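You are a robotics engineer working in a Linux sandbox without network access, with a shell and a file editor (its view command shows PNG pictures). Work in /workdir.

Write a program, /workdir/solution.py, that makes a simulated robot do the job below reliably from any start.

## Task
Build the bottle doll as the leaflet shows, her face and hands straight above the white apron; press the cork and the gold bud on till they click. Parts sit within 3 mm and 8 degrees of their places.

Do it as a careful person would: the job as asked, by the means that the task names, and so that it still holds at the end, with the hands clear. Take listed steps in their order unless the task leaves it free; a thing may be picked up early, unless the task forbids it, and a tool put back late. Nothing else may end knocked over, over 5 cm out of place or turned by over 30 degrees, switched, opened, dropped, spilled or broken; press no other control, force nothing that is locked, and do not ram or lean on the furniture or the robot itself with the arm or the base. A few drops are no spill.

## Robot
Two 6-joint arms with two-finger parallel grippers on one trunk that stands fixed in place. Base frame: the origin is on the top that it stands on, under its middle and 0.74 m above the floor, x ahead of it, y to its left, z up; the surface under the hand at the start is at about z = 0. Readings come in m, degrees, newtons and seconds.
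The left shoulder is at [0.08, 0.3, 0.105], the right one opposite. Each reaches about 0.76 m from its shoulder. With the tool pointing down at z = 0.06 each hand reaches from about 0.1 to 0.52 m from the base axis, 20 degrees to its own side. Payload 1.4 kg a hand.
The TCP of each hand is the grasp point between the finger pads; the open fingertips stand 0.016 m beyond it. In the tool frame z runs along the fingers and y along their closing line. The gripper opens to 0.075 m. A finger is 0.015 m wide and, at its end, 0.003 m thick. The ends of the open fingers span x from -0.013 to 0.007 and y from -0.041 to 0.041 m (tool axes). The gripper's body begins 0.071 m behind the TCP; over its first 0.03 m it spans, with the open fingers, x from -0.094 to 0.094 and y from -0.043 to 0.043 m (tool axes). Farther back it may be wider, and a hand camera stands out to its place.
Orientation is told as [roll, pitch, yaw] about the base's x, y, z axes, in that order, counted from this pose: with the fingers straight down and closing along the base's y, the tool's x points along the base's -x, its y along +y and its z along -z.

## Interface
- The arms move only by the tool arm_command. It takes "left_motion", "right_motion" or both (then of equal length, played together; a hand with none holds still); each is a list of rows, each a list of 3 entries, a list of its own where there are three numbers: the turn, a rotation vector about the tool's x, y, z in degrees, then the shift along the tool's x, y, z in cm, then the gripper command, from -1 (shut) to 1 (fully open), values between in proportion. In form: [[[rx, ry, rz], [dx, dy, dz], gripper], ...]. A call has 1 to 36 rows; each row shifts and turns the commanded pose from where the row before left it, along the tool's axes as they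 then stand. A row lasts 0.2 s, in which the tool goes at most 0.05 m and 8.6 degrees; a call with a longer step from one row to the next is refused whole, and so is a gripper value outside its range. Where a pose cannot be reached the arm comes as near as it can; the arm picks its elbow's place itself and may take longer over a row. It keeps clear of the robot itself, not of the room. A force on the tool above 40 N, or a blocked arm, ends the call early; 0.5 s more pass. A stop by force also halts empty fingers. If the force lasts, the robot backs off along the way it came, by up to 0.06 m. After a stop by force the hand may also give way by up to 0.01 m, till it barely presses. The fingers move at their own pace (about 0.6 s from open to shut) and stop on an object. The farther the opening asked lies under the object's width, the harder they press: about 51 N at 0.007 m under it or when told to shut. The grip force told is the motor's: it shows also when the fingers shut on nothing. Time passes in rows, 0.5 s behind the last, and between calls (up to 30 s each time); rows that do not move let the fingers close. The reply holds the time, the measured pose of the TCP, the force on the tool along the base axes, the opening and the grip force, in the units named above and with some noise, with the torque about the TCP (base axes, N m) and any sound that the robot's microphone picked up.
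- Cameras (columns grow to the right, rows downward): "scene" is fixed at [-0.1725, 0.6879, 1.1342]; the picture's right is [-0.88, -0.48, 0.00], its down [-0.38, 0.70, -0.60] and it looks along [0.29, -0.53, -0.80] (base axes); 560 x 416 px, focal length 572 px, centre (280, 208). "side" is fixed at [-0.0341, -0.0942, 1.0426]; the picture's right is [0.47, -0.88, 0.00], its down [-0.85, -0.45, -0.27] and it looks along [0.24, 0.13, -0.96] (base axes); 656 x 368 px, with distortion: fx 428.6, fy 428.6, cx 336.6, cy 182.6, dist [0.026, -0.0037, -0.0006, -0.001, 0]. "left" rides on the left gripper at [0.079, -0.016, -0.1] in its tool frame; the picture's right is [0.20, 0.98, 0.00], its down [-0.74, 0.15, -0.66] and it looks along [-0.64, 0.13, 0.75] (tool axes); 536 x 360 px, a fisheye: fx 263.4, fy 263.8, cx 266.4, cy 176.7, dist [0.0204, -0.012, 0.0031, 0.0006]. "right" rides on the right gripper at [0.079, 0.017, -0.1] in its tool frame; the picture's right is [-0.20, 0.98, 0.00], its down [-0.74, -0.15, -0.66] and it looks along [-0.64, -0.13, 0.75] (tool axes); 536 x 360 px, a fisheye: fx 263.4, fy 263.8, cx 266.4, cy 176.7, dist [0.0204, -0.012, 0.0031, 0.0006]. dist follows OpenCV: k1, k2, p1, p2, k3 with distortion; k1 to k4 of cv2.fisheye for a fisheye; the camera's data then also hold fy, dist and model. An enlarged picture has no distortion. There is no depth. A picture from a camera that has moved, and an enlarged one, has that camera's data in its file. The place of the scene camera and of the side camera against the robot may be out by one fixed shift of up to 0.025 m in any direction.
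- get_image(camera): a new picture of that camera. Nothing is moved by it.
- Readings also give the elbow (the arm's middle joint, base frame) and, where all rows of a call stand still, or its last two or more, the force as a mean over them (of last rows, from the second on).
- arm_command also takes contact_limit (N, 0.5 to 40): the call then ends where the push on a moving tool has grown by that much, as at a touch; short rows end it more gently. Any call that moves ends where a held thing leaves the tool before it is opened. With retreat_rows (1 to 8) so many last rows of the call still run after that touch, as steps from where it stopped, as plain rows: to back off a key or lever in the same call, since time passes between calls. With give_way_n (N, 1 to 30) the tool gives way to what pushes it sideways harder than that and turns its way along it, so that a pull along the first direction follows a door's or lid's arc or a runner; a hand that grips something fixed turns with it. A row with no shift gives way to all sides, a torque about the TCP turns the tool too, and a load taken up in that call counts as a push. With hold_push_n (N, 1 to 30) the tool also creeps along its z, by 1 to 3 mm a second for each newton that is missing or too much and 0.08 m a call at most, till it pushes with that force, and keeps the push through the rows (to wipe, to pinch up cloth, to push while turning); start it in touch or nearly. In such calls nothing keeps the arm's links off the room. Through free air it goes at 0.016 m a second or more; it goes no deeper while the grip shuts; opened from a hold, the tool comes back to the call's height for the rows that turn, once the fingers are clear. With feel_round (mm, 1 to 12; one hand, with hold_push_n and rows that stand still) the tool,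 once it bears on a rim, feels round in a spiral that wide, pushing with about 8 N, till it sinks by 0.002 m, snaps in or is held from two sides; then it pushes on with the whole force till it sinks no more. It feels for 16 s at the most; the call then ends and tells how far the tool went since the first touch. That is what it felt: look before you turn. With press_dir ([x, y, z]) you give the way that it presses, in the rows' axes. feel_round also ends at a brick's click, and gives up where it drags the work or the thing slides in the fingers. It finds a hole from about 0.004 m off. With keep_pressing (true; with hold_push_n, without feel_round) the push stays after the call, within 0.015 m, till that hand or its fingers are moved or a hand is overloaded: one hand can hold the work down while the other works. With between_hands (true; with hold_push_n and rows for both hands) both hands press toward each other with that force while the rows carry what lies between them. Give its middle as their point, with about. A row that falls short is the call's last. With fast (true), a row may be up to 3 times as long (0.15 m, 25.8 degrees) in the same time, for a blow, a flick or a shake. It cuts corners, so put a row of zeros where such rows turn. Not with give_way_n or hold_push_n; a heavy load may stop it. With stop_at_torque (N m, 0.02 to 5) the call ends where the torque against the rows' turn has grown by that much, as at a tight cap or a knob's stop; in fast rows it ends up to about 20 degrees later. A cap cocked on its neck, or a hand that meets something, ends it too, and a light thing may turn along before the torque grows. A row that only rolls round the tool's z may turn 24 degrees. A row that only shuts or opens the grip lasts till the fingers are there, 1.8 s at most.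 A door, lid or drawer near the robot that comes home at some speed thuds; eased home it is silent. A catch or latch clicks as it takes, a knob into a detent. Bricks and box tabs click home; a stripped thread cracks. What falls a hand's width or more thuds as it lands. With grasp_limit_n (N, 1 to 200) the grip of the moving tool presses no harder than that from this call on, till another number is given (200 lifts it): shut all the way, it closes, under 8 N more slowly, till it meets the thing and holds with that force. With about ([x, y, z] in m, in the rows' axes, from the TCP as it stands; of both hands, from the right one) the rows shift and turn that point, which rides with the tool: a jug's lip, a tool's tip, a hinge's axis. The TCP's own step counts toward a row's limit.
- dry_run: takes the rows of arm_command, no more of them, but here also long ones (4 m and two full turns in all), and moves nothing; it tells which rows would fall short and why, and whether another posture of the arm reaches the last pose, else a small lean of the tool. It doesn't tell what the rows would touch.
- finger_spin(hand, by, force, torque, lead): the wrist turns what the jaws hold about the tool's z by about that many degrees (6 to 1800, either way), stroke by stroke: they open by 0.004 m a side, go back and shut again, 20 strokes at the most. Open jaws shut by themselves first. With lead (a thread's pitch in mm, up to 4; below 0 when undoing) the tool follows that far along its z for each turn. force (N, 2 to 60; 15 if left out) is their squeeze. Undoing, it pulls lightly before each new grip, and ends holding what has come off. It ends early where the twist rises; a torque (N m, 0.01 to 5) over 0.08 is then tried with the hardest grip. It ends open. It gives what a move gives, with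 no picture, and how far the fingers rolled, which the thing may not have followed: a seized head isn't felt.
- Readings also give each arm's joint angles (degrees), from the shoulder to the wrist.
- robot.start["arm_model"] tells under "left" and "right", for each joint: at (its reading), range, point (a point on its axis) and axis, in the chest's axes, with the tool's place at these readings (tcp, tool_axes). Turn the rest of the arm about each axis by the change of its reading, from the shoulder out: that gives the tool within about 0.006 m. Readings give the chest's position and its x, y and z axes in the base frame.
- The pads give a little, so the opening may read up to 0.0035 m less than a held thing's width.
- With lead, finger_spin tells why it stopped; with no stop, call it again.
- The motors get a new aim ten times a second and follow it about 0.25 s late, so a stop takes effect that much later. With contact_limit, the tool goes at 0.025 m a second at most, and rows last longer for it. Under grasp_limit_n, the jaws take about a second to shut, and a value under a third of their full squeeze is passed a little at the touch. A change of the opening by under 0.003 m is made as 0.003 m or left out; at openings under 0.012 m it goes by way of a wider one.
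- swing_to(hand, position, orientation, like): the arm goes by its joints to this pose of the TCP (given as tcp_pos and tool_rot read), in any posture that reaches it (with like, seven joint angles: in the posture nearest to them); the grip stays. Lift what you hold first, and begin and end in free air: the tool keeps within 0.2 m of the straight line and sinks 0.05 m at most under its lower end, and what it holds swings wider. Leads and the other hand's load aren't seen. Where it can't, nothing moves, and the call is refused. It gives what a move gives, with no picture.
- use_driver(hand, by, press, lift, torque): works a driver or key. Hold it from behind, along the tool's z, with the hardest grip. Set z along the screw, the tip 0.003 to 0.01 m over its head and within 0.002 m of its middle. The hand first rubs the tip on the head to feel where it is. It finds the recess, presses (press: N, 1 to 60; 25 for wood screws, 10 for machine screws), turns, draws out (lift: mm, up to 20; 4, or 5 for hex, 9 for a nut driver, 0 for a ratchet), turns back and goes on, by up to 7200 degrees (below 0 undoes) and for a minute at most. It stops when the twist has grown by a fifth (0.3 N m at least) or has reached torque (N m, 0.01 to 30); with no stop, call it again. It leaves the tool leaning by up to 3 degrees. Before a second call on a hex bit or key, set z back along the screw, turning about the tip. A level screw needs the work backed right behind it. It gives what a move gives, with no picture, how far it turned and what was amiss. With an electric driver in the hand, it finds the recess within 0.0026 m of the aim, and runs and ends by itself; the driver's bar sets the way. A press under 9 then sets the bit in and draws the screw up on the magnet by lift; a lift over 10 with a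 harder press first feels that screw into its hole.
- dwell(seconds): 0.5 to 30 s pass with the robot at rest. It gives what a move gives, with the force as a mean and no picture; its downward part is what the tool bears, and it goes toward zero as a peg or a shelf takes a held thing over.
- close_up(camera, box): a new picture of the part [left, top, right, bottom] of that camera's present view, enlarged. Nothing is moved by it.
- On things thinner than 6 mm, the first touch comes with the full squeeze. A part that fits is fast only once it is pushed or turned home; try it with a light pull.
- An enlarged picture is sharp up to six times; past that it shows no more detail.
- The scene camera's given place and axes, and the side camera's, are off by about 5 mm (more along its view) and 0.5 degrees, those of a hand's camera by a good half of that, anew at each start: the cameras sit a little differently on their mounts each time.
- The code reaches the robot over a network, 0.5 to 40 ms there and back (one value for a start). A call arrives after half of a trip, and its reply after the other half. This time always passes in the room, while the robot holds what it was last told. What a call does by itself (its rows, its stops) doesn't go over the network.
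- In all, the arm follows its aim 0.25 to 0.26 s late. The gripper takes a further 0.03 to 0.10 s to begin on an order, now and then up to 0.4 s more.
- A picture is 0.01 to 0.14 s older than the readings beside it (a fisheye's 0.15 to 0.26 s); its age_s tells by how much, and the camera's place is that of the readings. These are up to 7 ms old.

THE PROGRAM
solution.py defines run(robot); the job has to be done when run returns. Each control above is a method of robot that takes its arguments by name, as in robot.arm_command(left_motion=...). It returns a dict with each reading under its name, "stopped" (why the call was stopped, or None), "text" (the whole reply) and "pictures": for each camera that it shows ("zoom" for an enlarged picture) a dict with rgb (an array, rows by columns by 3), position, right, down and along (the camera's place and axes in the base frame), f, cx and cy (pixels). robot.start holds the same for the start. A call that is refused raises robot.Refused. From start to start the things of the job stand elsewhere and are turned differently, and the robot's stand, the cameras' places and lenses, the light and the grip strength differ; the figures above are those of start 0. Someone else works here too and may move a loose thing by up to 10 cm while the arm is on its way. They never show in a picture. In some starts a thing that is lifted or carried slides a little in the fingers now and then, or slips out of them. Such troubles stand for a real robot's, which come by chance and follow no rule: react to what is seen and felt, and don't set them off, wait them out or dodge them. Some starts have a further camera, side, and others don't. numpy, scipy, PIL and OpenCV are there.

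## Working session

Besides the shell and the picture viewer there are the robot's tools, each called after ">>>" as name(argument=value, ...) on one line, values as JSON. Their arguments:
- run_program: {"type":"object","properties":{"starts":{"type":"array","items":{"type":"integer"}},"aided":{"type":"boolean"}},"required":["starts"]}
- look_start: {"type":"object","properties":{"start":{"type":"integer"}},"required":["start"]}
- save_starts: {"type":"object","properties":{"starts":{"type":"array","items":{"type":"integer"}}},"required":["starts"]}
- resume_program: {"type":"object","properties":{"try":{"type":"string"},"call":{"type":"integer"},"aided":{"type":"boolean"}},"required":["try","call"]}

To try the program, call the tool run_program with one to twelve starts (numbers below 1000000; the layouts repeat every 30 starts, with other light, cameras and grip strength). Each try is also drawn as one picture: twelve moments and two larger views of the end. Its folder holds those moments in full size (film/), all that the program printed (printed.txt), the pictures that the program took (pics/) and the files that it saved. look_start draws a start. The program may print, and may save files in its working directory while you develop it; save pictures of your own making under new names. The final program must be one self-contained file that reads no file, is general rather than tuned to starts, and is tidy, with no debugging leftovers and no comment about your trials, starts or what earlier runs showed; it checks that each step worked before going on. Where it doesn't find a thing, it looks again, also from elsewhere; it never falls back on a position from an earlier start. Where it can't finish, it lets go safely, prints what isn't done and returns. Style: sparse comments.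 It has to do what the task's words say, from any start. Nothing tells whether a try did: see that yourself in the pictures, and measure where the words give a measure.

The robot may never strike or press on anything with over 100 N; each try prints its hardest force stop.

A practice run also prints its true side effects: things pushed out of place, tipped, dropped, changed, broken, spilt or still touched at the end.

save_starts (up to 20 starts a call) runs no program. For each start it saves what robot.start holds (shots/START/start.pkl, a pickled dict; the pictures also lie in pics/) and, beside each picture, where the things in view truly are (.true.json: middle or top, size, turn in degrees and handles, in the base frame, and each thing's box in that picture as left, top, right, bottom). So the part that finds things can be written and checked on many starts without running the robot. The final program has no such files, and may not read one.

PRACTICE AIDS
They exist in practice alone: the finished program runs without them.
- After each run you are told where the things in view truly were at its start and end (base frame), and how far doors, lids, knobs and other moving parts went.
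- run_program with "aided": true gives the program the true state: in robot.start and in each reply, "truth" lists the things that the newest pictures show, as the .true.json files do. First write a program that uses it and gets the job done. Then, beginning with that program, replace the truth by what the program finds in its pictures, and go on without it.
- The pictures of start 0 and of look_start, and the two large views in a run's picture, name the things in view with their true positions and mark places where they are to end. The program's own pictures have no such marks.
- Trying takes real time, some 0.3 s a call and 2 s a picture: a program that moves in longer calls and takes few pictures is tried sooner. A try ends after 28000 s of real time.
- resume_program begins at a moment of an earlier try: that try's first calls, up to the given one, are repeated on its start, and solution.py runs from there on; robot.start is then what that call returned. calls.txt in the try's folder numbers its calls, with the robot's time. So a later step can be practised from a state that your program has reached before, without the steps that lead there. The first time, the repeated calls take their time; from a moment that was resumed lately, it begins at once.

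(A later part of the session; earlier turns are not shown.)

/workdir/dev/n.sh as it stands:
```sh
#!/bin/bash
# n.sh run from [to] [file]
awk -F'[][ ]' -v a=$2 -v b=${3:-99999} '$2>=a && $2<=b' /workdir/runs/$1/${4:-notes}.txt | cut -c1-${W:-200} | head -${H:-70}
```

>>> run_program(starts=[150,155,156,159,161,162,165,168,169,171,174,177], aided=true)

```text
start 150: the program ran to its end; ended at 825 s after 600 calls; force stops 0; side effects: none; picture: runs/019_start150/film.png
truly, at the start (base frame, m): dress bottle middle [0.411, -0.005, 0.065], turned -15.0 degrees; yarn sash middle [0.28, 0.348, 0.023], turned 83.0 degrees; bodice middle [0.286, 0.26, 0.032], turned -72.0 degrees; pearl necklace middle [0.375, 0.337, 0.023], turned 83.0 degrees; doll head middle [0.195, -0.159, 0.036], turned 27.0 degrees; yarn pad middle [0.365, -0.385, 0.004], turned 71.0 degrees; large water pot middle [0.415, -0.133, 0.014], turned -117.0 degrees; small water pot middle [0.165, -0.306, 0.029], turned 40.0 degrees; long-stemmed cork middle [0.399, 0.242, 0.066], turned 83.0 degrees; gold bud middle [0.267, -0.249, 0.029], turned 86.0 degrees; bodice board middle [0.339, 0.296, 0.009], turned -97.0 degrees; bead board middle [0.272, -0.249, 0.014], turned -94.0 degrees; doll leaflet middle [0.591, -0.031, 0.133], turned -89.0 degrees; yellow t-shirt middle [0.533, 0.619, 0.032], its own corners (two of the hem, then the upper outer ends) [[0.454, 0.615, 0.001], [0.526, 0.623, 0.001], [0.582, 0.521, 0.001], [0.478, 0.696, 0.001]], the middle of its top edge [0.617, 0.596, 0.005], 21% lying open
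truly, at the end (base frame, m): dress bottle middle [0.307, -0.001, 0.065], turned -50.0 degrees; yarn sash middle [0.307, -0.001, 0.085], turned 49.0 degrees; bodice middle [0.304, -0.004, 0.105], turned -48.0 degrees; pearl necklace middle [0.307, -0.001, 0.123], turned 17.0 degrees; doll head middle [0.312, 0.003, 0.154], turned -49.0 degrees; yarn pad middle [0.307, -0.001, 0.176], turned 122.0 degrees; large water pot middle [0.306, -0.001, 0.194], turned -96.0 degrees; small water pot middle [0.307, -0.002, 0.219], turned -20.0 degrees; long-stemmed cork middle [0.307, -0.001, 0.178], turned -21.0 degrees; gold bud middle [0.307, -0.001, 0.242], turned 82.0 degrees; bodice board middle [0.339, 0.296, 0.009], turned -97.0 degrees; bead board middle [0.272, -0.249, 0.014], turned -94.0 degrees; yellow t-shirt middle [0.533, 0.619, 0.032], its own corners (two of the hem, then the upper outer ends) [[0.454, 0.615, 0.001], [0.526, 0.623, 0.001], [0.582, 0.521, 0.001], [0.478, 0.696, 0.001]], the middle of its top edge [0.617, 0.596, 0.005], 21% lying open
The doll is built.

start 155: the program ran to its end; ended at 839 s after 601 calls; force stops 0; side effects: none; picture: runs/019_start155/film.png
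truly, at the start (base frame, m): dress bottle middle [0.284, -0.019, 0.065], turned -69.0 degrees; yarn sash middle [0.275, 0.336, 0.023], turned 95.0 degrees; bodice middle [0.298, 0.251, 0.032], turned -60.0 degrees; pearl necklace middle [0.369, 0.345, 0.023], turned 95.0 degrees; doll head middle [0.475, -0.145, 0.017], turned 140.0 degrees; yarn pad middle [0.273, -0.291, 0.022], turned 3.0 degrees; large water pot middle [0.399, -0.286, 0.032], turned -74.0 degrees; small water pot middle [0.288, -0.173, 0.029], turned -113.0 degrees; long-stemmed cork middle [0.412, 0.258, 0.066], turned 95.0 degrees; gold bud middle [0.295, -0.244, 0.029], turned 116.0 degrees; bodice board middle [0.343, 0.297, 0.009], turned -85.0 degrees; bead board middle [0.299, -0.242, 0.014], turned -64.0 degrees; doll leaflet middle [0.605, 0.042, 0.133], turned -94.0 degrees; yellow t-shirt middle [0.533, 0.619, 0.032], its own corners (two of the hem, then the upper outer ends) [[0.454, 0.615, 0.001], [0.526, 0.623, 0.001], [0.582, 0.521, 0.001], [0.478, 0.696, 0.001]], the middle of its top edge [0.617, 0.596, 0.005], 21% lying open
truly, at the end (base frame, m): dress bottle middle [0.309, 0.0, 0.065], turned -49.0 degrees; yarn sash middle [0.31, 0.0, 0.085], turned 76.0 degrees; bodice middle [0.306, -0.002, 0.105], turned -48.0 degrees; pearl necklace middle [0.309, 0.001, 0.123], turned 32.0 degrees; doll head middle [0.314, 0.004, 0.154], turned -49.0 degrees; yarn pad middle [0.309, 0.0, 0.176], turned 11.0 degrees; large water pot middle [0.309, 0.0, 0.194], turned -23.0 degrees; small water pot middle [0.309, 0.0, 0.219], turned -58.0 degrees; long-stemmed cork middle [0.309, 0.0, 0.178], turned 26.0 degrees; gold bud middle [0.309, -0.001, 0.242], turned 153.0 degrees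; bodice board middle [0.344, 0.297, 0.009], turned -85.0 degrees; bead board middle [0.299, -0.242, 0.014], turned -64.0 degrees; yellow t-shirt middle [0.533, 0.619, 0.032], its own corners (two of the hem, then the upper outer ends) [[0.454, 0.615, 0.001], [0.526, 0.623, 0.001], [0.582, 0.521, 0.001], [0.478, 0.696, 0.001]], the middle of its top edge [0.617, 0.596, 0.005], 21% lying open
The doll is built.

start 156: the program ran to its end; ended at 977 s after 658 calls; force stops 0; side effects: none; picture: runs/019_start156/film.png
truly, at the start (base frame, m): dress bottle middle [0.274, 0.034, 0.065], turned 159.0 degrees; yarn sash middle [0.279, 0.239, 0.023], turned 96.0 degrees; bodice middle [0.304, 0.154, 0.032], turned -59.0 degrees; pearl necklace middle [0.373, 0.249, 0.023], turned 96.0 degrees; doll head middle [0.491, -0.171, 0.017], turned 142.0 degrees; yarn pad middle [0.291, -0.369, 0.022], turned 77.0 degrees; large water pot middle [0.201, -0.221, 0.032], turned 139.0 degrees; small water pot middle [0.214, -0.335, 0.029], turned 84.0 degrees; long-stemmed cork middle [0.417, 0.163, 0.066], turned 96.0 degrees; gold bud middle [0.288, -0.289, 0.029], turned 101.0 degrees; bodice board middle [0.348, 0.201, 0.009], turned -84.0 degrees; bead board middle [0.293, -0.288, 0.014], turned -79.0 degrees; yellow t-shirt middle [0.533, 0.519, 0.032], its own corners (two of the hem, then the upper outer ends) [[0.454, 0.515, 0.001], [0.526, 0.523, 0.001], [0.582, 0.421, 0.001], [0.478, 0.596, 0.001]], the middle of its top edge [0.617, 0.496, 0.005], 21% lying open; doll leaflet middle [0.602, -0.036, 0.133], turned -88.0 degrees
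truly, at the end (base frame, m): dress bottle middle [0.308, -0.001, 0.065], turned -57.0 degrees; yarn sash middle [0.308, -0.001, 0.085], turned 31.0 degrees; bodice middle [0.304, -0.004, 0.105], turned -57.0 degrees; pearl necklace middle [0.308, -0.001, 0.123], turned 48.0 degrees; doll head middle [0.314, 0.002, 0.154], turned -57.0 degrees; yarn pad middle [0.308, -0.001, 0.176], turned 174.0 degrees; large water pot middle [0.308, -0.002, 0.194], turned -140.0 degrees; small water pot middle [0.308, -0.002, 0.219], turned 102.0 degrees; long-stemmed cork middle [0.308, -0.002, 0.178], turned 40.0 degrees; gold bud middle [0.308, -0.002, 0.242], turned -164.0 degrees; bead board middle [0.293, -0.288, 0.014], turned -79.0 degrees; bodice board middle [0.348, 0.201, 0.009], turned -84.0 degrees; yellow t-shirt middle [0.533, 0.519, 0.032], its own corners (two of the hem, then the upper outer ends) [[0.454, 0.515, 0.001], [0.526, 0.523, 0.001], [0.582, 0.421, 0.001], [0.478, 0.596, 0.001]], the middle of its top edge [0.617, 0.496, 0.005], 21% lying open
The doll is built.

start 159: the program ran to its end; ended at 808 s after 593 calls; force stops 0; side effects: none; picture: runs/019_start159/film.png
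truly, at the start (base frame, m): dress bottle middle [0.402, -0.155, 0.065], turned -19.0 degrees; yarn sash middle [0.286, 0.158, 0.023], turned 102.0 degrees; bodice middle [0.32, 0.076, 0.032], turned -53.0 degrees; pearl necklace middle [0.379, 0.177, 0.023], turned 102.0 degrees; doll head middle [0.437, -0.458, 0.036], turned -151.0 degrees; yarn pad middle [0.345, -0.419, 0.022], turned 171.0 degrees; large water pot middle [0.276, -0.261, 0.019], turned -173.0 degrees; small water pot middle [0.224, -0.389, 0.029], turned -8.0 degrees; long-stemmed cork middle [0.432, 0.097, 0.066], turned 102.0 degrees; gold bud middle [0.324, -0.374, 0.029], turned 100.0 degrees; bead board middle [0.329, -0.373, 0.014], turned -80.0 degrees; bodice board middle [0.359, 0.127, 0.009], turned -78.0 degrees; yellow t-shirt middle [0.583, 0.469, 0.032], its own corners (two of the hem, then the upper outer ends) [[0.504, 0.465, 0.001], [0.576, 0.473, 0.001], [0.632, 0.371, 0.001], [0.528, 0.546, 0.001]], the middle of its top edge [0.667, 0.446, 0.005], 21% lying open; doll leaflet middle [0.633, -0.154, 0.133], turned -85.0 degrees
truly, at the end (base frame, m): dress bottle middle [0.3, -0.069, 0.065], turned -50.0 degrees; yarn sash middle [0.3, -0.069, 0.085], turned 75.0 degrees; bodice middle [0.297, -0.071, 0.105], turned -53.0 degrees; pearl necklace middle [0.3, -0.069, 0.123], turned 67.0 degrees; doll head middle [0.306, -0.065, 0.154], turned -52.0 degrees; yarn pad middle [0.301, -0.069, 0.176], turned -133.0 degrees; large water pot middle [0.301, -0.07, 0.194], turned 147.0 degrees; small water pot middle [0.301, -0.069, 0.219], turned 116.0 degrees; long-stemmed cork middle [0.3, -0.069, 0.178], turned 48.0 degrees; gold bud middle [0.301, -0.07, 0.242], turned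 172.0 degrees; bead board middle [0.329, -0.373, 0.014], turned -80.0 degrees; yellow t-shirt middle [0.583, 0.469, 0.032], its own corners (two of the hem, then the upper outer ends) [[0.504, 0.465, 0.001], [0.576, 0.473, 0.001], [0.632, 0.371, 0.001], [0.528, 0.546, 0.001]], the middle of its top edge [0.667, 0.446, 0.005], 21% lying open; bodice board middle [0.359, 0.127, 0.009], turned -78.0 degrees; doll leaflet middle [0.633, -0.154, 0.133], turned -85.0 degrees
The doll is built.

start 161: the program ran to its end; ended at 832 s after 578 calls; force stops 0; side effects: none; picture: runs/019_start161/film.png
truly, at the start (base frame, m): dress bottle middle [0.432, 0.006, 0.065], turned -72.0 degrees; yarn sash middle [0.334, 0.308, 0.023], turned 85.0 degrees; bodice middle [0.343, 0.22, 0.032], turned -70.0 degrees; pearl necklace middle [0.429, 0.3, 0.023], turned 85.0 degrees; doll head middle [0.381, -0.228, 0.036], turned 42.0 degrees; yarn pad middle [0.383, -0.323, 0.022], turned -65.0 degrees; large water pot middle [0.218, -0.179, 0.032], turned -36.0 degrees; small water pot middle [0.25, -0.35, 0.029], turned 31.0 degrees; long-stemmed cork middle [0.456, 0.207, 0.066], turned 85.0 degrees; gold bud middle [0.267, -0.288, 0.029], turned 69.0 degrees; bodice board middle [0.395, 0.258, 0.009], turned -95.0 degrees; bead board middle [0.272, -0.29, 0.014], turned -111.0 degrees; doll leaflet middle [0.642, -0.119, 0.133], turned -92.0 degrees; yellow t-shirt middle [0.583, 0.569, 0.032], its own corners (two of the hem, then the upper outer ends) [[0.504, 0.565, 0.001], [0.576, 0.573, 0.001], [0.632, 0.471, 0.001], [0.528, 0.646, 0.001]], the middle of its top edge [0.667, 0.546, 0.005], 21% lying open
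truly, at the end (base frame, m): dress bottle middle [0.305, 0.003, 0.065], turned -50.0 degrees; yarn sash middle [0.305, 0.003, 0.085], turned 34.0 degrees; bodice middle [0.302, 0.0, 0.105], turned -50.0 degrees; pearl necklace middle [0.305, 0.003, 0.123], turned 32.0 degrees; doll head middle [0.31, 0.007, 0.154], turned -50.0 degrees; yarn pad middle [0.305, 0.003, 0.176], turned 2.0 degrees; large water pot middle [0.304, 0.003, 0.194], turned 43.0 degrees; small water pot middle [0.305, 0.004, 0.219], turned 52.0 degrees; long-stemmed cork middle [0.305, 0.003, 0.178], turned 85.0 degrees; gold bud middle [0.305, 0.003, 0.242], turned 74.0 degrees; bead board middle [0.272, -0.29, 0.014], turned -111.0 degrees; bodice board middle [0.395, 0.258, 0.009], turned -95.0 degrees; yellow t-shirt middle [0.583, 0.569, 0.032], its own corners (two of the hem, then the upper outer ends) [[0.504, 0.565, 0.001], [0.576, 0.573, 0.001], [0.632, 0.471, 0.001], [0.528, 0.646, 0.001]], the middle of its top edge [0.667, 0.546, 0.005], 21% lying open; doll leaflet middle [0.642, -0.119, 0.133], turned -92.0 degrees
The doll is built.

start 162: the program ran to its end; ended at 772 s after 559 calls; force stops 0; side effects: none; picture: runs/019_start162/film.png
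truly, at the start (base frame, m): dress bottle middle [0.385, 0.005, 0.065], turned 11.0 degrees; yarn sash middle [0.278, 0.327, 0.023], turned 100.0 degrees; bodice middle [0.309, 0.244, 0.032], turned -55.0 degrees; pearl necklace middle [0.372, 0.343, 0.023], turned 100.0 degrees; doll head middle [0.305, -0.188, 0.036], turned -116.0 degrees; yarn pad middle [0.227, -0.195, 0.022], turned 71.0 degrees; large water pot middle [0.348, -0.354, 0.032], turned -133.0 degrees; small water pot middle [0.348, -0.088, 0.011], turned 39.0 degrees; long-stemmed cork middle [0.422, 0.261, 0.066], turned 100.0 degrees; gold bud middle [0.311, -0.265, 0.029], turned 111.0 degrees; bodice board middle [0.35, 0.294, 0.009], turned -80.0 degrees; bead board middle [0.315, -0.264, 0.014], turned -69.0 degrees; doll leaflet middle [0.602, 0.05, 0.133], turned -90.0 degrees; yellow t-shirt middle [0.533, 0.619, 0.032], its own corners (two of the hem, then the upper outer ends) [[0.454, 0.615, 0.001], [0.526, 0.623, 0.001], [0.582, 0.521, 0.001], [0.478, 0.696, 0.001]], the middle of its top edge [0.617, 0.596, 0.005], 21% lying open
truly, at the end (base frame, m): dress bottle middle [0.3, 0.01, 0.065], turned -51.0 degrees; yarn sash middle [0.3, 0.01, 0.085], turned 80.0 degrees; bodice middle [0.296, 0.008, 0.105], turned -51.0 degrees; pearl necklace middle [0.3, 0.011, 0.123], turned 44.0 degrees; doll head middle [0.305, 0.015, 0.154], turned -50.0 degrees; yarn pad middle [0.3, 0.01, 0.176], turned 47.0 degrees; large water pot middle [0.3, 0.01, 0.194], turned -65.0 degrees; small water pot middle [0.3, 0.01, 0.219], turned 52.0 degrees; long-stemmed cork middle [0.3, 0.01, 0.178], turned 11.0 degrees; gold bud middle [0.3, 0.01, 0.242], turned 153.0 degrees; bodice board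 middle [0.35, 0.294, 0.009], turned -80.0 degrees; bead board middle [0.315, -0.263, 0.014], turned -69.0 degrees; yellow t-shirt middle [0.533, 0.619, 0.032], its own corners (two of the hem, then the upper outer ends) [[0.454, 0.615, 0.001], [0.526, 0.623, 0.001], [0.582, 0.521, 0.001], [0.478, 0.696, 0.001]], the middle of its top edge [0.617, 0.596, 0.005], 21% lying open
The doll is built.

start 165: the program ran to its end; ended at 776 s after 576 calls; force stops 0; side effects: none; picture: runs/019_start165/film.png
truly, at the start (base frame, m): dress bottle middle [0.309, 0.097, 0.065], turned -14.0 degrees; yarn sash middle [0.327, 0.345, 0.023], turned 76.0 degrees; bodice middle [0.322, 0.257, 0.032], turned -79.0 degrees; pearl necklace middle [0.419, 0.322, 0.023], turned 76.0 degrees; doll head middle [0.261, -0.31, 0.036], turned -32.0 degrees; yarn pad middle [0.34, -0.325, 0.022], turned 171.0 degrees; large water pot middle [0.419, -0.236, 0.032], turned -42.0 degrees; small water pot middle [0.288, -0.13, 0.015], turned 152.0 degrees; long-stemmed cork middle [0.431, 0.227, 0.066], turned 76.0 degrees; gold bud middle [0.325, -0.24, 0.029], turned 103.0 degrees; bodice board middle [0.379, 0.286, 0.009], turned -104.0 degrees; bead board middle [0.33, -0.239, 0.014], turned -77.0 degrees; doll leaflet middle [0.638, 0.1, 0.133], turned -90.0 degrees; yellow t-shirt middle [0.583, 0.619, 0.032], its own corners (two of the hem, then the upper outer ends) [[0.504, 0.615, 0.001], [0.576, 0.623, 0.001], [0.632, 0.521, 0.001], [0.528, 0.696, 0.001]], the middle of its top edge [0.667, 0.596, 0.005], 21% lying open
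truly, at the end (base frame, m): dress bottle middle [0.311, 0.002, 0.065], turned -49.0 degrees; yarn sash middle [0.312, 0.002, 0.085], turned 27.0 degrees; bodice middle [0.308, -0.001, 0.105], turned -48.0 degrees; pearl necklace middle [0.312, 0.002, 0.123], turned 16.0 degrees; doll head middle [0.316, 0.005, 0.154], turned -49.0 degrees; yarn pad middle [0.311, 0.002, 0.176], turned -136.0 degrees; large water pot middle [0.311, 0.001, 0.194], turned -7.0 degrees; small water pot middle [0.312, 0.001, 0.219], turned 175.0 degrees; long-stemmed cork middle [0.311, 0.001, 0.178], turned 9.0 degrees; gold bud middle [0.312, 0.001, 0.242], turned -162.0 degrees; bodice board middle [0.379, 0.286, 0.009], turned -104.0 degrees; bead board middle [0.33, -0.239, 0.014], turned -77.0 degrees; yellow t-shirt middle [0.583, 0.619, 0.032], its own corners (two of the hem, then the upper outer ends) [[0.504, 0.615, 0.001], [0.576, 0.623, 0.001], [0.632, 0.521, 0.001], [0.528, 0.696, 0.001]], the middle of its top edge [0.667, 0.596, 0.005], 21% lying open
The doll is built.

start 168: the program ran to its end; ended at 835 s after 604 calls; force stops 0; side effects: none; picture: runs/019_start168/film.png
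truly, at the start (base frame, m): dress bottle middle [0.424, 0.04, 0.065], turned 15.0 degrees; yarn sash middle [0.318, 0.29, 0.023], turned 96.0 degrees; bodice middle [0.343, 0.205, 0.032], turned -59.0 degrees; pearl necklace middle [0.413, 0.299, 0.023], turned 96.0 degrees; doll head middle [0.372, -0.168, 0.036], turned 2.0 degrees; yarn pad middle [0.287, -0.135, 0.022], turned -46.0 degrees; large water pot middle [0.257, -0.318, 0.032], turned -68.0 degrees; small water pot middle [0.356, -0.312, 0.029], turned -72.0 degrees; long-stemmed cork middle [0.456, 0.213, 0.066], turned 96.0 degrees; gold bud middle [0.289, -0.239, 0.029], turned 117.0 degrees; bodice board middle [0.387, 0.252, 0.009], turned -84.0 degrees; bead board middle [0.293, -0.237, 0.014], turned -63.0 degrees; yellow t-shirt middle [0.583, 0.569, 0.032], its own corners (two of the hem, then the upper outer ends) [[0.504, 0.565, 0.001], [0.576, 0.573, 0.001], [0.632, 0.471, 0.001], [0.528, 0.646, 0.001]], the middle of its top edge [0.667, 0.546, 0.005], 21% lying open; doll leaflet middle [0.649, 0.058, 0.133], turned -85.0 degrees
truly, at the end (base frame, m): dress bottle middle [0.308, 0.002, 0.065], turned -49.0 degrees; yarn sash middle [0.309, 0.002, 0.085], turned 48.0 degrees; bodice middle [0.305, -0.002, 0.105], turned -49.0 degrees; pearl necklace middle [0.309, 0.002, 0.123], turned 93.0 degrees; doll head middle [0.314, 0.006, 0.154], turned -50.0 degrees; yarn pad middle [0.308, 0.002, 0.176], turned -53.0 degrees; large water pot middle [0.308, 0.002, 0.194], turned 28.0 degrees; small water pot middle [0.308, 0.002, 0.219], turned -21.0 degrees; long-stemmed cork middle [0.308, 0.002, 0.178], turned 11.0 degrees; gold bud middle [0.308, 0.002, 0.242], turned -177.0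 degrees; bodice board middle [0.387, 0.252, 0.009], turned -84.0 degrees; bead board middle [0.293, -0.237, 0.014], turned -63.0 degrees; yellow t-shirt middle [0.583, 0.569, 0.032], its own corners (two of the hem, then the upper outer ends) [[0.504, 0.565, 0.001], [0.576, 0.573, 0.001], [0.632, 0.471, 0.001], [0.528, 0.646, 0.001]], the middle of its top edge [0.667, 0.546, 0.005], 21% lying open
The doll is built.

start 169: the program ran to its end; ended at 832 s after 593 calls; force stops 0; side effects: none; picture: runs/019_start169/film.png
truly, at the start (base frame, m): dress bottle middle [0.475, -0.039, 0.065], turned 87.0 degrees; yarn sash middle [0.304, 0.298, 0.023], turned 89.0 degrees; bodice middle [0.318, 0.211, 0.032], turned -66.0 degrees; pearl necklace middle [0.399, 0.296, 0.023], turned 89.0 degrees; doll head middle [0.273, -0.114, 0.036], turned 34.0 degrees; yarn pad middle [0.386, -0.301, 0.014], turned 0.0 degrees; large water pot middle [0.407, -0.145, 0.032], turned -114.0 degrees; small water pot middle [0.215, -0.218, 0.029], turned 142.0 degrees; long-stemmed cork middle [0.432, 0.205, 0.066], turned 89.0 degrees; gold bud middle [0.291, -0.203, 0.029], turned 96.0 degrees; bodice board middle [0.368, 0.252, 0.009], turned -91.0 degrees; bead board middle [0.296, -0.202, 0.014], turned -84.0 degrees; doll leaflet middle [0.638, 0.067, 0.133], turned -85.0 degrees; yellow t-shirt middle [0.583, 0.569, 0.032], its own corners (two of the hem, then the upper outer ends) [[0.504, 0.565, 0.001], [0.576, 0.573, 0.001], [0.632, 0.471, 0.001], [0.528, 0.646, 0.001]], the middle of its top edge [0.667, 0.546, 0.005], 21% lying open
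truly, at the end (base frame, m): dress bottle middle [0.31, 0.001, 0.065], turned -41.0 degrees; yarn sash middle [0.31, 0.001, 0.085], turned 40.0 degrees; bodice middle [0.308, -0.002, 0.105], turned -37.0 degrees; pearl necklace middle [0.31, 0.002, 0.123], turned 46.0 degrees; doll head middle [0.314, 0.007, 0.154], turned -40.0 degrees; yarn pad middle [0.31, 0.002, 0.176], turned 78.0 degrees; large water pot middle [0.31, 0.001, 0.194], turned -109.0 degrees; small water pot middle [0.309, 0.001, 0.219], turned 123.0 degrees; long-stemmed cork middle [0.31, 0.001, 0.178], turned 85.0 degrees; gold bud middle [0.309, 0.001, 0.242], turned 153.0 degrees; bodice board middle [0.368, 0.252, 0.009], turned -91.0 degrees; bead board middle [0.296, -0.202, 0.014], turned -84.0 degrees; yellow t-shirt middle [0.583, 0.569, 0.032], its own corners (two of the hem, then the upper outer ends) [[0.504, 0.565, 0.001], [0.576, 0.573, 0.001], [0.632, 0.471, 0.001], [0.528, 0.646, 0.001]], the middle of its top edge [0.667, 0.546, 0.005], 21% lying open
The doll is built.

start 171: the program ran to its end; ended at 788 s after 587 calls; force stops 0; side effects: none; picture: runs/019_start171/film.png
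truly, at the start (base frame, m): dress bottle middle [0.467, 0.053, 0.065], turned -99.0 degrees; yarn sash middle [0.332, 0.382, 0.023], turned 96.0 degrees; bodice middle [0.356, 0.297, 0.032], turned -59.0 degrees; pearl necklace middle [0.426, 0.391, 0.023], turned 96.0 degrees; doll head middle [0.38, -0.126, 0.036], turned -14.0 degrees; yarn pad middle [0.318, -0.032, 0.022], turned 25.0 degrees; large water pot middle [0.31, -0.262, 0.018], turned -139.0 degrees; small water pot middle [0.274, -0.097, 0.029], turned 33.0 degrees; long-stemmed cork middle [0.47, 0.305, 0.066], turned 96.0 degrees; gold bud middle [0.275, -0.147, 0.029], turned 110.0 degrees; bodice board middle [0.401, 0.343, 0.009], turned -84.0 degrees; bead board middle [0.279, -0.145, 0.014], turned -70.0 degrees; doll leaflet middle [0.623, -0.007, 0.133], turned -89.0 degrees; yellow t-shirt middle [0.583, 0.669, 0.032], its own corners (two of the hem, then the upper outer ends) [[0.504, 0.665, 0.001], [0.576, 0.673, 0.001], [0.632, 0.571, 0.001], [0.528, 0.746, 0.001]], the middle of its top edge [0.667, 0.646, 0.005], 21% lying open
truly, at the end (base frame, m): dress bottle middle [0.299, 0.06, 0.065], turned -51.0 degrees; yarn sash middle [0.299, 0.059, 0.085], turned 34.0 degrees; bodice middle [0.296, 0.057, 0.105], turned -50.0 degrees; pearl necklace middle [0.299, 0.06, 0.123], turned 34.0 degrees; doll head middle [0.304, 0.064, 0.154], turned -51.0 degrees; yarn pad middle [0.299, 0.06, 0.176], turned 21.0 degrees; large water pot middle [0.298, 0.06, 0.194], turned 8.0 degrees; small water pot middle [0.299, 0.06, 0.219], turned 44.0 degrees; long-stemmed cork middle [0.298, 0.06, 0.178], turned 90.0 degrees; gold bud middle [0.298, 0.06, 0.242], turned 121.0 degrees;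 bodice board middle [0.401, 0.344, 0.009], turned -84.0 degrees; bead board middle [0.279, -0.145, 0.014], turned -70.0 degrees; yellow t-shirt middle [0.583, 0.669, 0.032], its own corners (two of the hem, then the upper outer ends) [[0.504, 0.665, 0.001], [0.576, 0.673, 0.001], [0.632, 0.571, 0.001], [0.528, 0.746, 0.001]], the middle of its top edge [0.667, 0.646, 0.005], 21% lying open
The doll is built.

start 174: the program ran to its end; ended at 805 s after 575 calls; force stops 0; side effects: none; picture: runs/019_start174/film.png
truly, at the start (base frame, m): dress bottle middle [0.391, -0.089, 0.065], turned -16.0 degrees; yarn sash middle [0.302, 0.273, 0.023], turned 97.0 degrees; bodice middle [0.329, 0.189, 0.032], turned -58.0 degrees; pearl necklace middle [0.396, 0.285, 0.023], turned 97.0 degrees; doll head middle [0.265, -0.223, 0.036], turned -119.0 degrees; yarn pad middle [0.333, -0.414, 0.013], turned 130.0 degrees; large water pot middle [0.483, -0.209, 0.018], turned 173.0 degrees; small water pot middle [0.384, -0.438, 0.016], turned -2.0 degrees; long-stemmed cork middle [0.442, 0.2, 0.066], turned 97.0 degrees; gold bud middle [0.329, -0.293, 0.029], turned 68.0 degrees; bodice board middle [0.372, 0.237, 0.009], turned -83.0 degrees; bead board middle [0.333, -0.295, 0.014], turned -112.0 degrees; yellow t-shirt middle [0.583, 0.569, 0.032], its own corners (two of the hem, then the upper outer ends) [[0.504, 0.565, 0.001], [0.576, 0.573, 0.001], [0.632, 0.471, 0.001], [0.528, 0.646, 0.001]], the middle of its top edge [0.667, 0.546, 0.005], 21% lying open; doll leaflet middle [0.642, -0.001, 0.133], turned -89.0 degrees
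truly, at the end (base frame, m): dress bottle middle [0.312, 0.003, 0.065], turned -48.0 degrees; yarn sash middle [0.312, 0.003, 0.085], turned 32.0 degrees; bodice middle [0.308, 0.0, 0.105], turned -47.0 degrees; pearl necklace middle [0.312, 0.003, 0.123], turned 45.0 degrees; doll head middle [0.317, 0.008, 0.154], turned -47.0 degrees; yarn pad middle [0.312, 0.003, 0.176], turned -73.0 degrees; large water pot middle [0.312, 0.003, 0.194], turned 108.0 degrees; small water pot middle [0.313, 0.003, 0.219], turned 170.0 degrees; long-stemmed cork middle [0.312, 0.003, 0.178], turned 24.0 degrees; gold bud middle [0.312, 0.003, 0.242], turned 177.0 degrees; bead board middle [0.333, -0.295, 0.014], turned -112.0 degrees; bodice board middle [0.372, 0.236, 0.009], turned -83.0 degrees; yellow t-shirt middle [0.583, 0.569, 0.032], its own corners (two of the hem, then the upper outer ends) [[0.504, 0.565, 0.001], [0.576, 0.573, 0.001], [0.632, 0.471, 0.001], [0.528, 0.646, 0.001]], the middle of its top edge [0.667, 0.546, 0.005], 21% lying open
The doll is built.

start 177: the program ran to its end; ended at 892 s after 638 calls; force stops 0; side effects: none; picture: runs/019_start177/film.png
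truly, at the start (base frame, m): dress bottle middle [0.432, -0.085, 0.065], turned 126.0 degrees; yarn sash middle [0.309, 0.192, 0.023], turned 86.0 degrees; bodice middle [0.319, 0.105, 0.032], turned -69.0 degrees; pearl necklace middle [0.404, 0.186, 0.023], turned 86.0 degrees; doll head middle [0.323, -0.375, 0.036], turned 121.0 degrees; yarn pad middle [0.491, -0.248, 0.004], turned 78.0 degrees; large water pot middle [0.555, -0.369, 0.018], turned 162.0 degrees; small water pot middle [0.359, -0.266, 0.029], turned 25.0 degrees; long-stemmed cork middle [0.432, 0.094, 0.066], turned 86.0 degrees; gold bud middle [0.37, -0.347, 0.029], turned 114.0 degrees; bead board middle [0.374, -0.345, 0.014], turned -66.0 degrees; bodice board middle [0.371, 0.143, 0.009], turned -94.0 degrees; yellow t-shirt middle [0.583, 0.469, 0.032], its own corners (two of the hem, then the upper outer ends) [[0.504, 0.465, 0.001], [0.576, 0.473, 0.001], [0.632, 0.371, 0.001], [0.528, 0.546, 0.001]], the middle of its top edge [0.667, 0.446, 0.005], 21% lying open; doll leaflet middle [0.651, -0.104, 0.133], turned -88.0 degrees; brown mailer left outer wall middle [0.365, 0.438, -0.238], turned to -0.0 degrees (shut 90.0, open 0.0); brown mailer left front ear middle [0.278, 0.424, -0.238], turned to -0.0 degrees (shut 90.0, open 0.0)
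truly, at the end (base frame, m): dress bottle middle [0.304, -0.03, 0.065], turned -62.0 degrees; yarn sash middle [0.305, -0.03, 0.085], turned 64.0 degrees; bodice middle [0.301, -0.031, 0.105], turned -63.0 degrees; pearl necklace middle [0.305, -0.029, 0.123], turned 58.0 degrees; doll head middle [0.31, -0.027, 0.154], turned -63.0 degrees; yarn pad middle [0.305, -0.03, 0.176], turned 142.0 degrees; large water pot middle [0.305, -0.03, 0.194], turned 57.0 degrees; small water pot middle [0.306, -0.03, 0.219], turned 59.0 degrees; long-stemmed cork middle [0.305, -0.03, 0.178], turned 37.0 degrees; gold bud middle [0.306, -0.03, 0.242], turned -167.0 degrees; bead board middle [0.374, -0.345, 0.014], turned -66.0 degrees; bodice board middle [0.371, 0.143, 0.009], turned -94.0 degrees; yellow t-shirt middle [0.583, 0.469, 0.032], its own corners (two of the hem, then the upper outer ends) [[0.504, 0.465, 0.001], [0.576, 0.473, 0.001], [0.632, 0.371, 0.001], [0.528, 0.546, 0.001]], the middle of its top edge [0.667, 0.446, 0.005], 21% lying open
truly, parts that move: brown mailer left outer wall turns from 90 (shut) to 0 (open) degrees: -0 at the start, -0 to -0 on the way, -0 at the end; brown mailer left front ear turns from 90 (shut) to 0 (open) degrees: -0 at the start, -0 to -0 on the way, -0 at the end
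The doll is built.
```

```bash
cd /workdir; for d in runs/019_start*; do echo == $d; grep -h "SETBACK\|GIVE UP\|watched False\|leant\|CRASH" $d/notes.txt | cut -c1-170; done
```

```text
== runs/019_start150
== runs/019_start155
[303 458s c90] SETBACK the head isn't as it was
[512 729s c132] SETBACK the small pot is hidden
[573 805s c147] SETBACK the bud is hidden
[592 825s c157] SETBACK the bud is hidden
== runs/019_start156
[297 453s c92] SETBACK the fingers don't get round the head
[323 494s c97] SETBACK the head isn't as it was
[522 781s c143] SETBACK the small pot isn't as it was
== runs/019_start159
== runs/019_start161
[391 574s c111] SETBACK the large pot isn't as it was
== runs/019_start162
== runs/019_start165
[60 132s c49] SETBACK the bottle isn't as it was
== runs/019_start168
[193 305s c73] SETBACK the necklace isn't as it was
== runs/019_start169
[376 562s c111] SETBACK the pad sticks
[569 800s c151] SETBACK the bud is hidden
== runs/019_start171
[396 558s c104] SETBACK the fingers don't get round the large pot
[559 752s c140] SETBACK the bud is hidden
[578 772s c151] SETBACK the bud is hidden
== runs/019_start174
[566 789s c148] SETBACK the bud is hidden
== runs/019_start177
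[294 440s c89] SETBACK the head is out of reach this way
[455 662s c123] SETBACK the large pot isn't as it was
```

View /workdir/runs/019_start150/film.png

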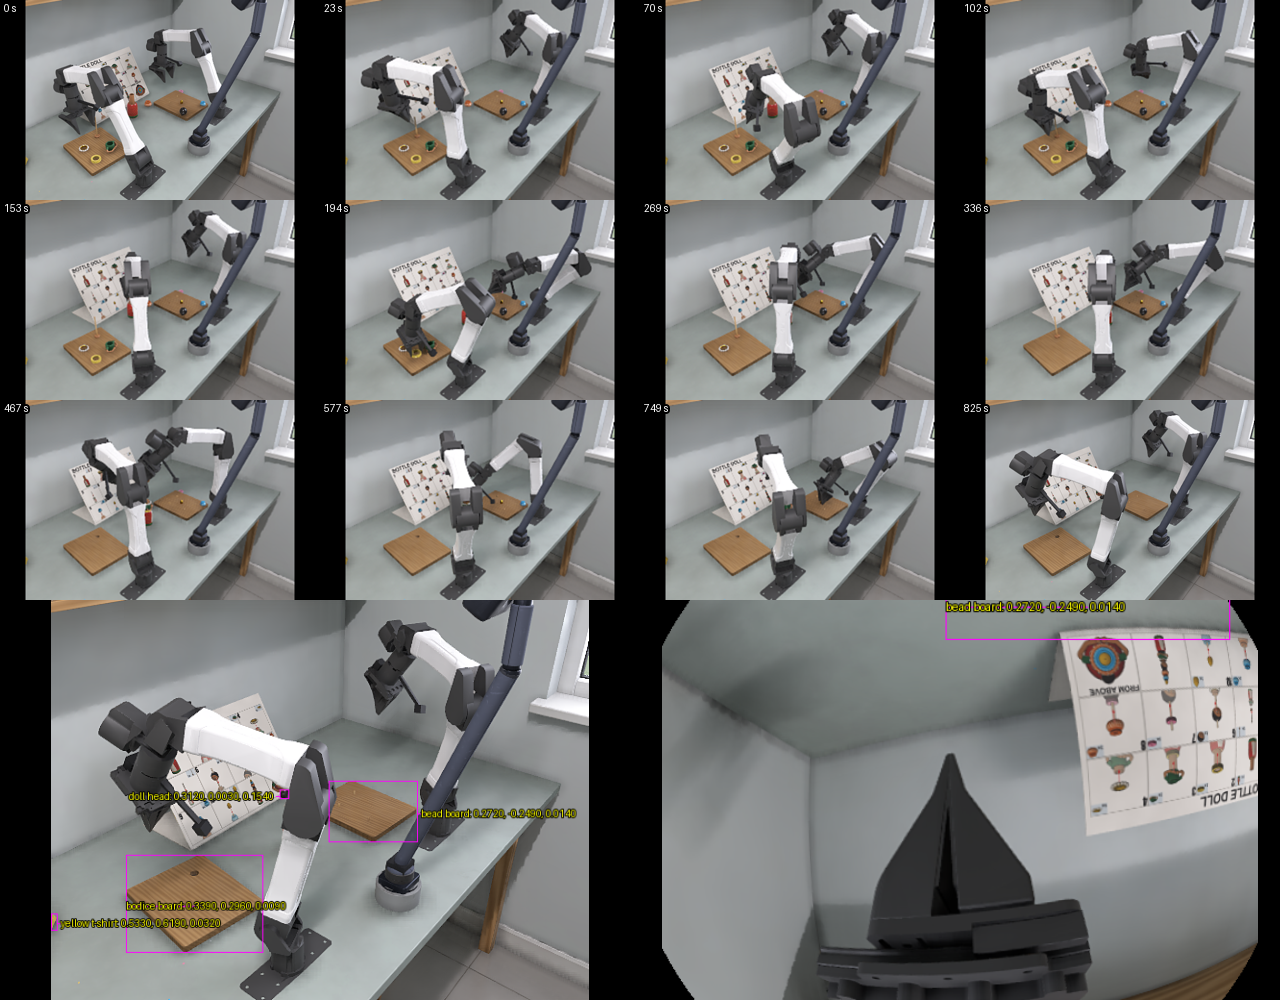

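```bash
cd /workdir && W=190 H=40 dev/n.sh 019_start171 550 590; echo; W=190 H=30 dev/n.sh 019_start171 385 402; echo; W=190 H=40 dev/n.sh 019_start156 284 325
```

```text
[559 752s c140] SETBACK the bud is hidden
[566 760s c144] sits bud [ 0.9 -0.   0.4 -0. ] off[ 1.  -1.  -0.6] tilt 0.4/0 | off[ 0.1 -1.7 -0.1] tilt 0.2/0 dyaw 0.4
[566 760s c144] DONE bud
[570 765s c147] sits head [0.1 0.7 0.2 0.4] off[-0.8 -2.2 -0.4] tilt 0.2/0 dyaw 0.7 | off[ 0.1 -1.7 -0.1] tilt 0.2/0 dyaw 0.3
[570 765s c147] DONE head
[574 768s c149] sits bodice [0.1 0.2 0.4 0.3] off[-0.7 -1.8 -0.9] tilt 0.1/0 dyaw -0.4 | off[ 0.2 -1.6 -0.1] tilt 0.3/0 dyaw 0.2
[574 768s c149] DONE bodice
[578 772s c151] SETBACK the bud is hidden
[585 780s c155] sits bud [ 0.9  0.   0.4 -0. ] off[ 0.9 -0.9 -0.5] tilt 0.3/0 | off[ 0.4 -1.5 -0.1] tilt 0.3/0 dyaw 0.4
[585 780s c155] DONE bud
[587 788s c156] end; pictures 178

[389 544s c103] sits pad [0.7 0.4 0.5 0. ] off[ 1.7 -1.1 -0.6] tilt 0.3/1 | off[ 1.4 -1.1  0. ] tilt 0.2/0 dyaw -0.3
[389 544s c103] DONE pad
[389 544s c104] plan large pot right 0.82
[395 556s c104] grasp large pot right open 49 off[-1.9 -1.2  1.5] tilt 30.7/31 miss [  0.4   0.5 -10.5] lag [ 2.4 -3.9 -8.6] lean 17
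[396 558s c104] SETBACK the fingers don't get round the large pot
[396 558s c105] plan large pot right 1.55
[401 565s c105] grasp large pot right open 49 off[-2.2 -0.8  1.7] tilt 30.9/31 miss [-0.6 -0.4 -0.2] lag [-0.  -3.7  2.5] lean 24
[402 566s c105] gap 40.6

[296 450s c92] grasp head right open 61 off[-0.6 -2.8  2. ] tilt 92.1/93 dyaw -98.6 miss [ 3.8 -0.4 -0.2] lag [ 1.5 -0.1  2.3] lean 43
[297 453s c92] SETBACK the fingers don't get round the head
[297 453s c92] plan head right None
[307 468s c95] grasp head right open 47 off[-0.1 -4.3  2.7] tilt 92.0/90 dyaw -91.3 miss [-0.7 -1.7  0.3] lag [-2.4  0.  -6.8] lean 40
[308 470s c95] gap 37.2
[311 473s c95] held head [ 0.8 -0.  -0.3 -0.5  1.4  0.1] off[-0.3 -4.2  2.3] tilt 90.5/90 dyaw -91.2
[323 494s c97] SETBACK the head isn't as it was
[323 494s c99] plan head right None
```

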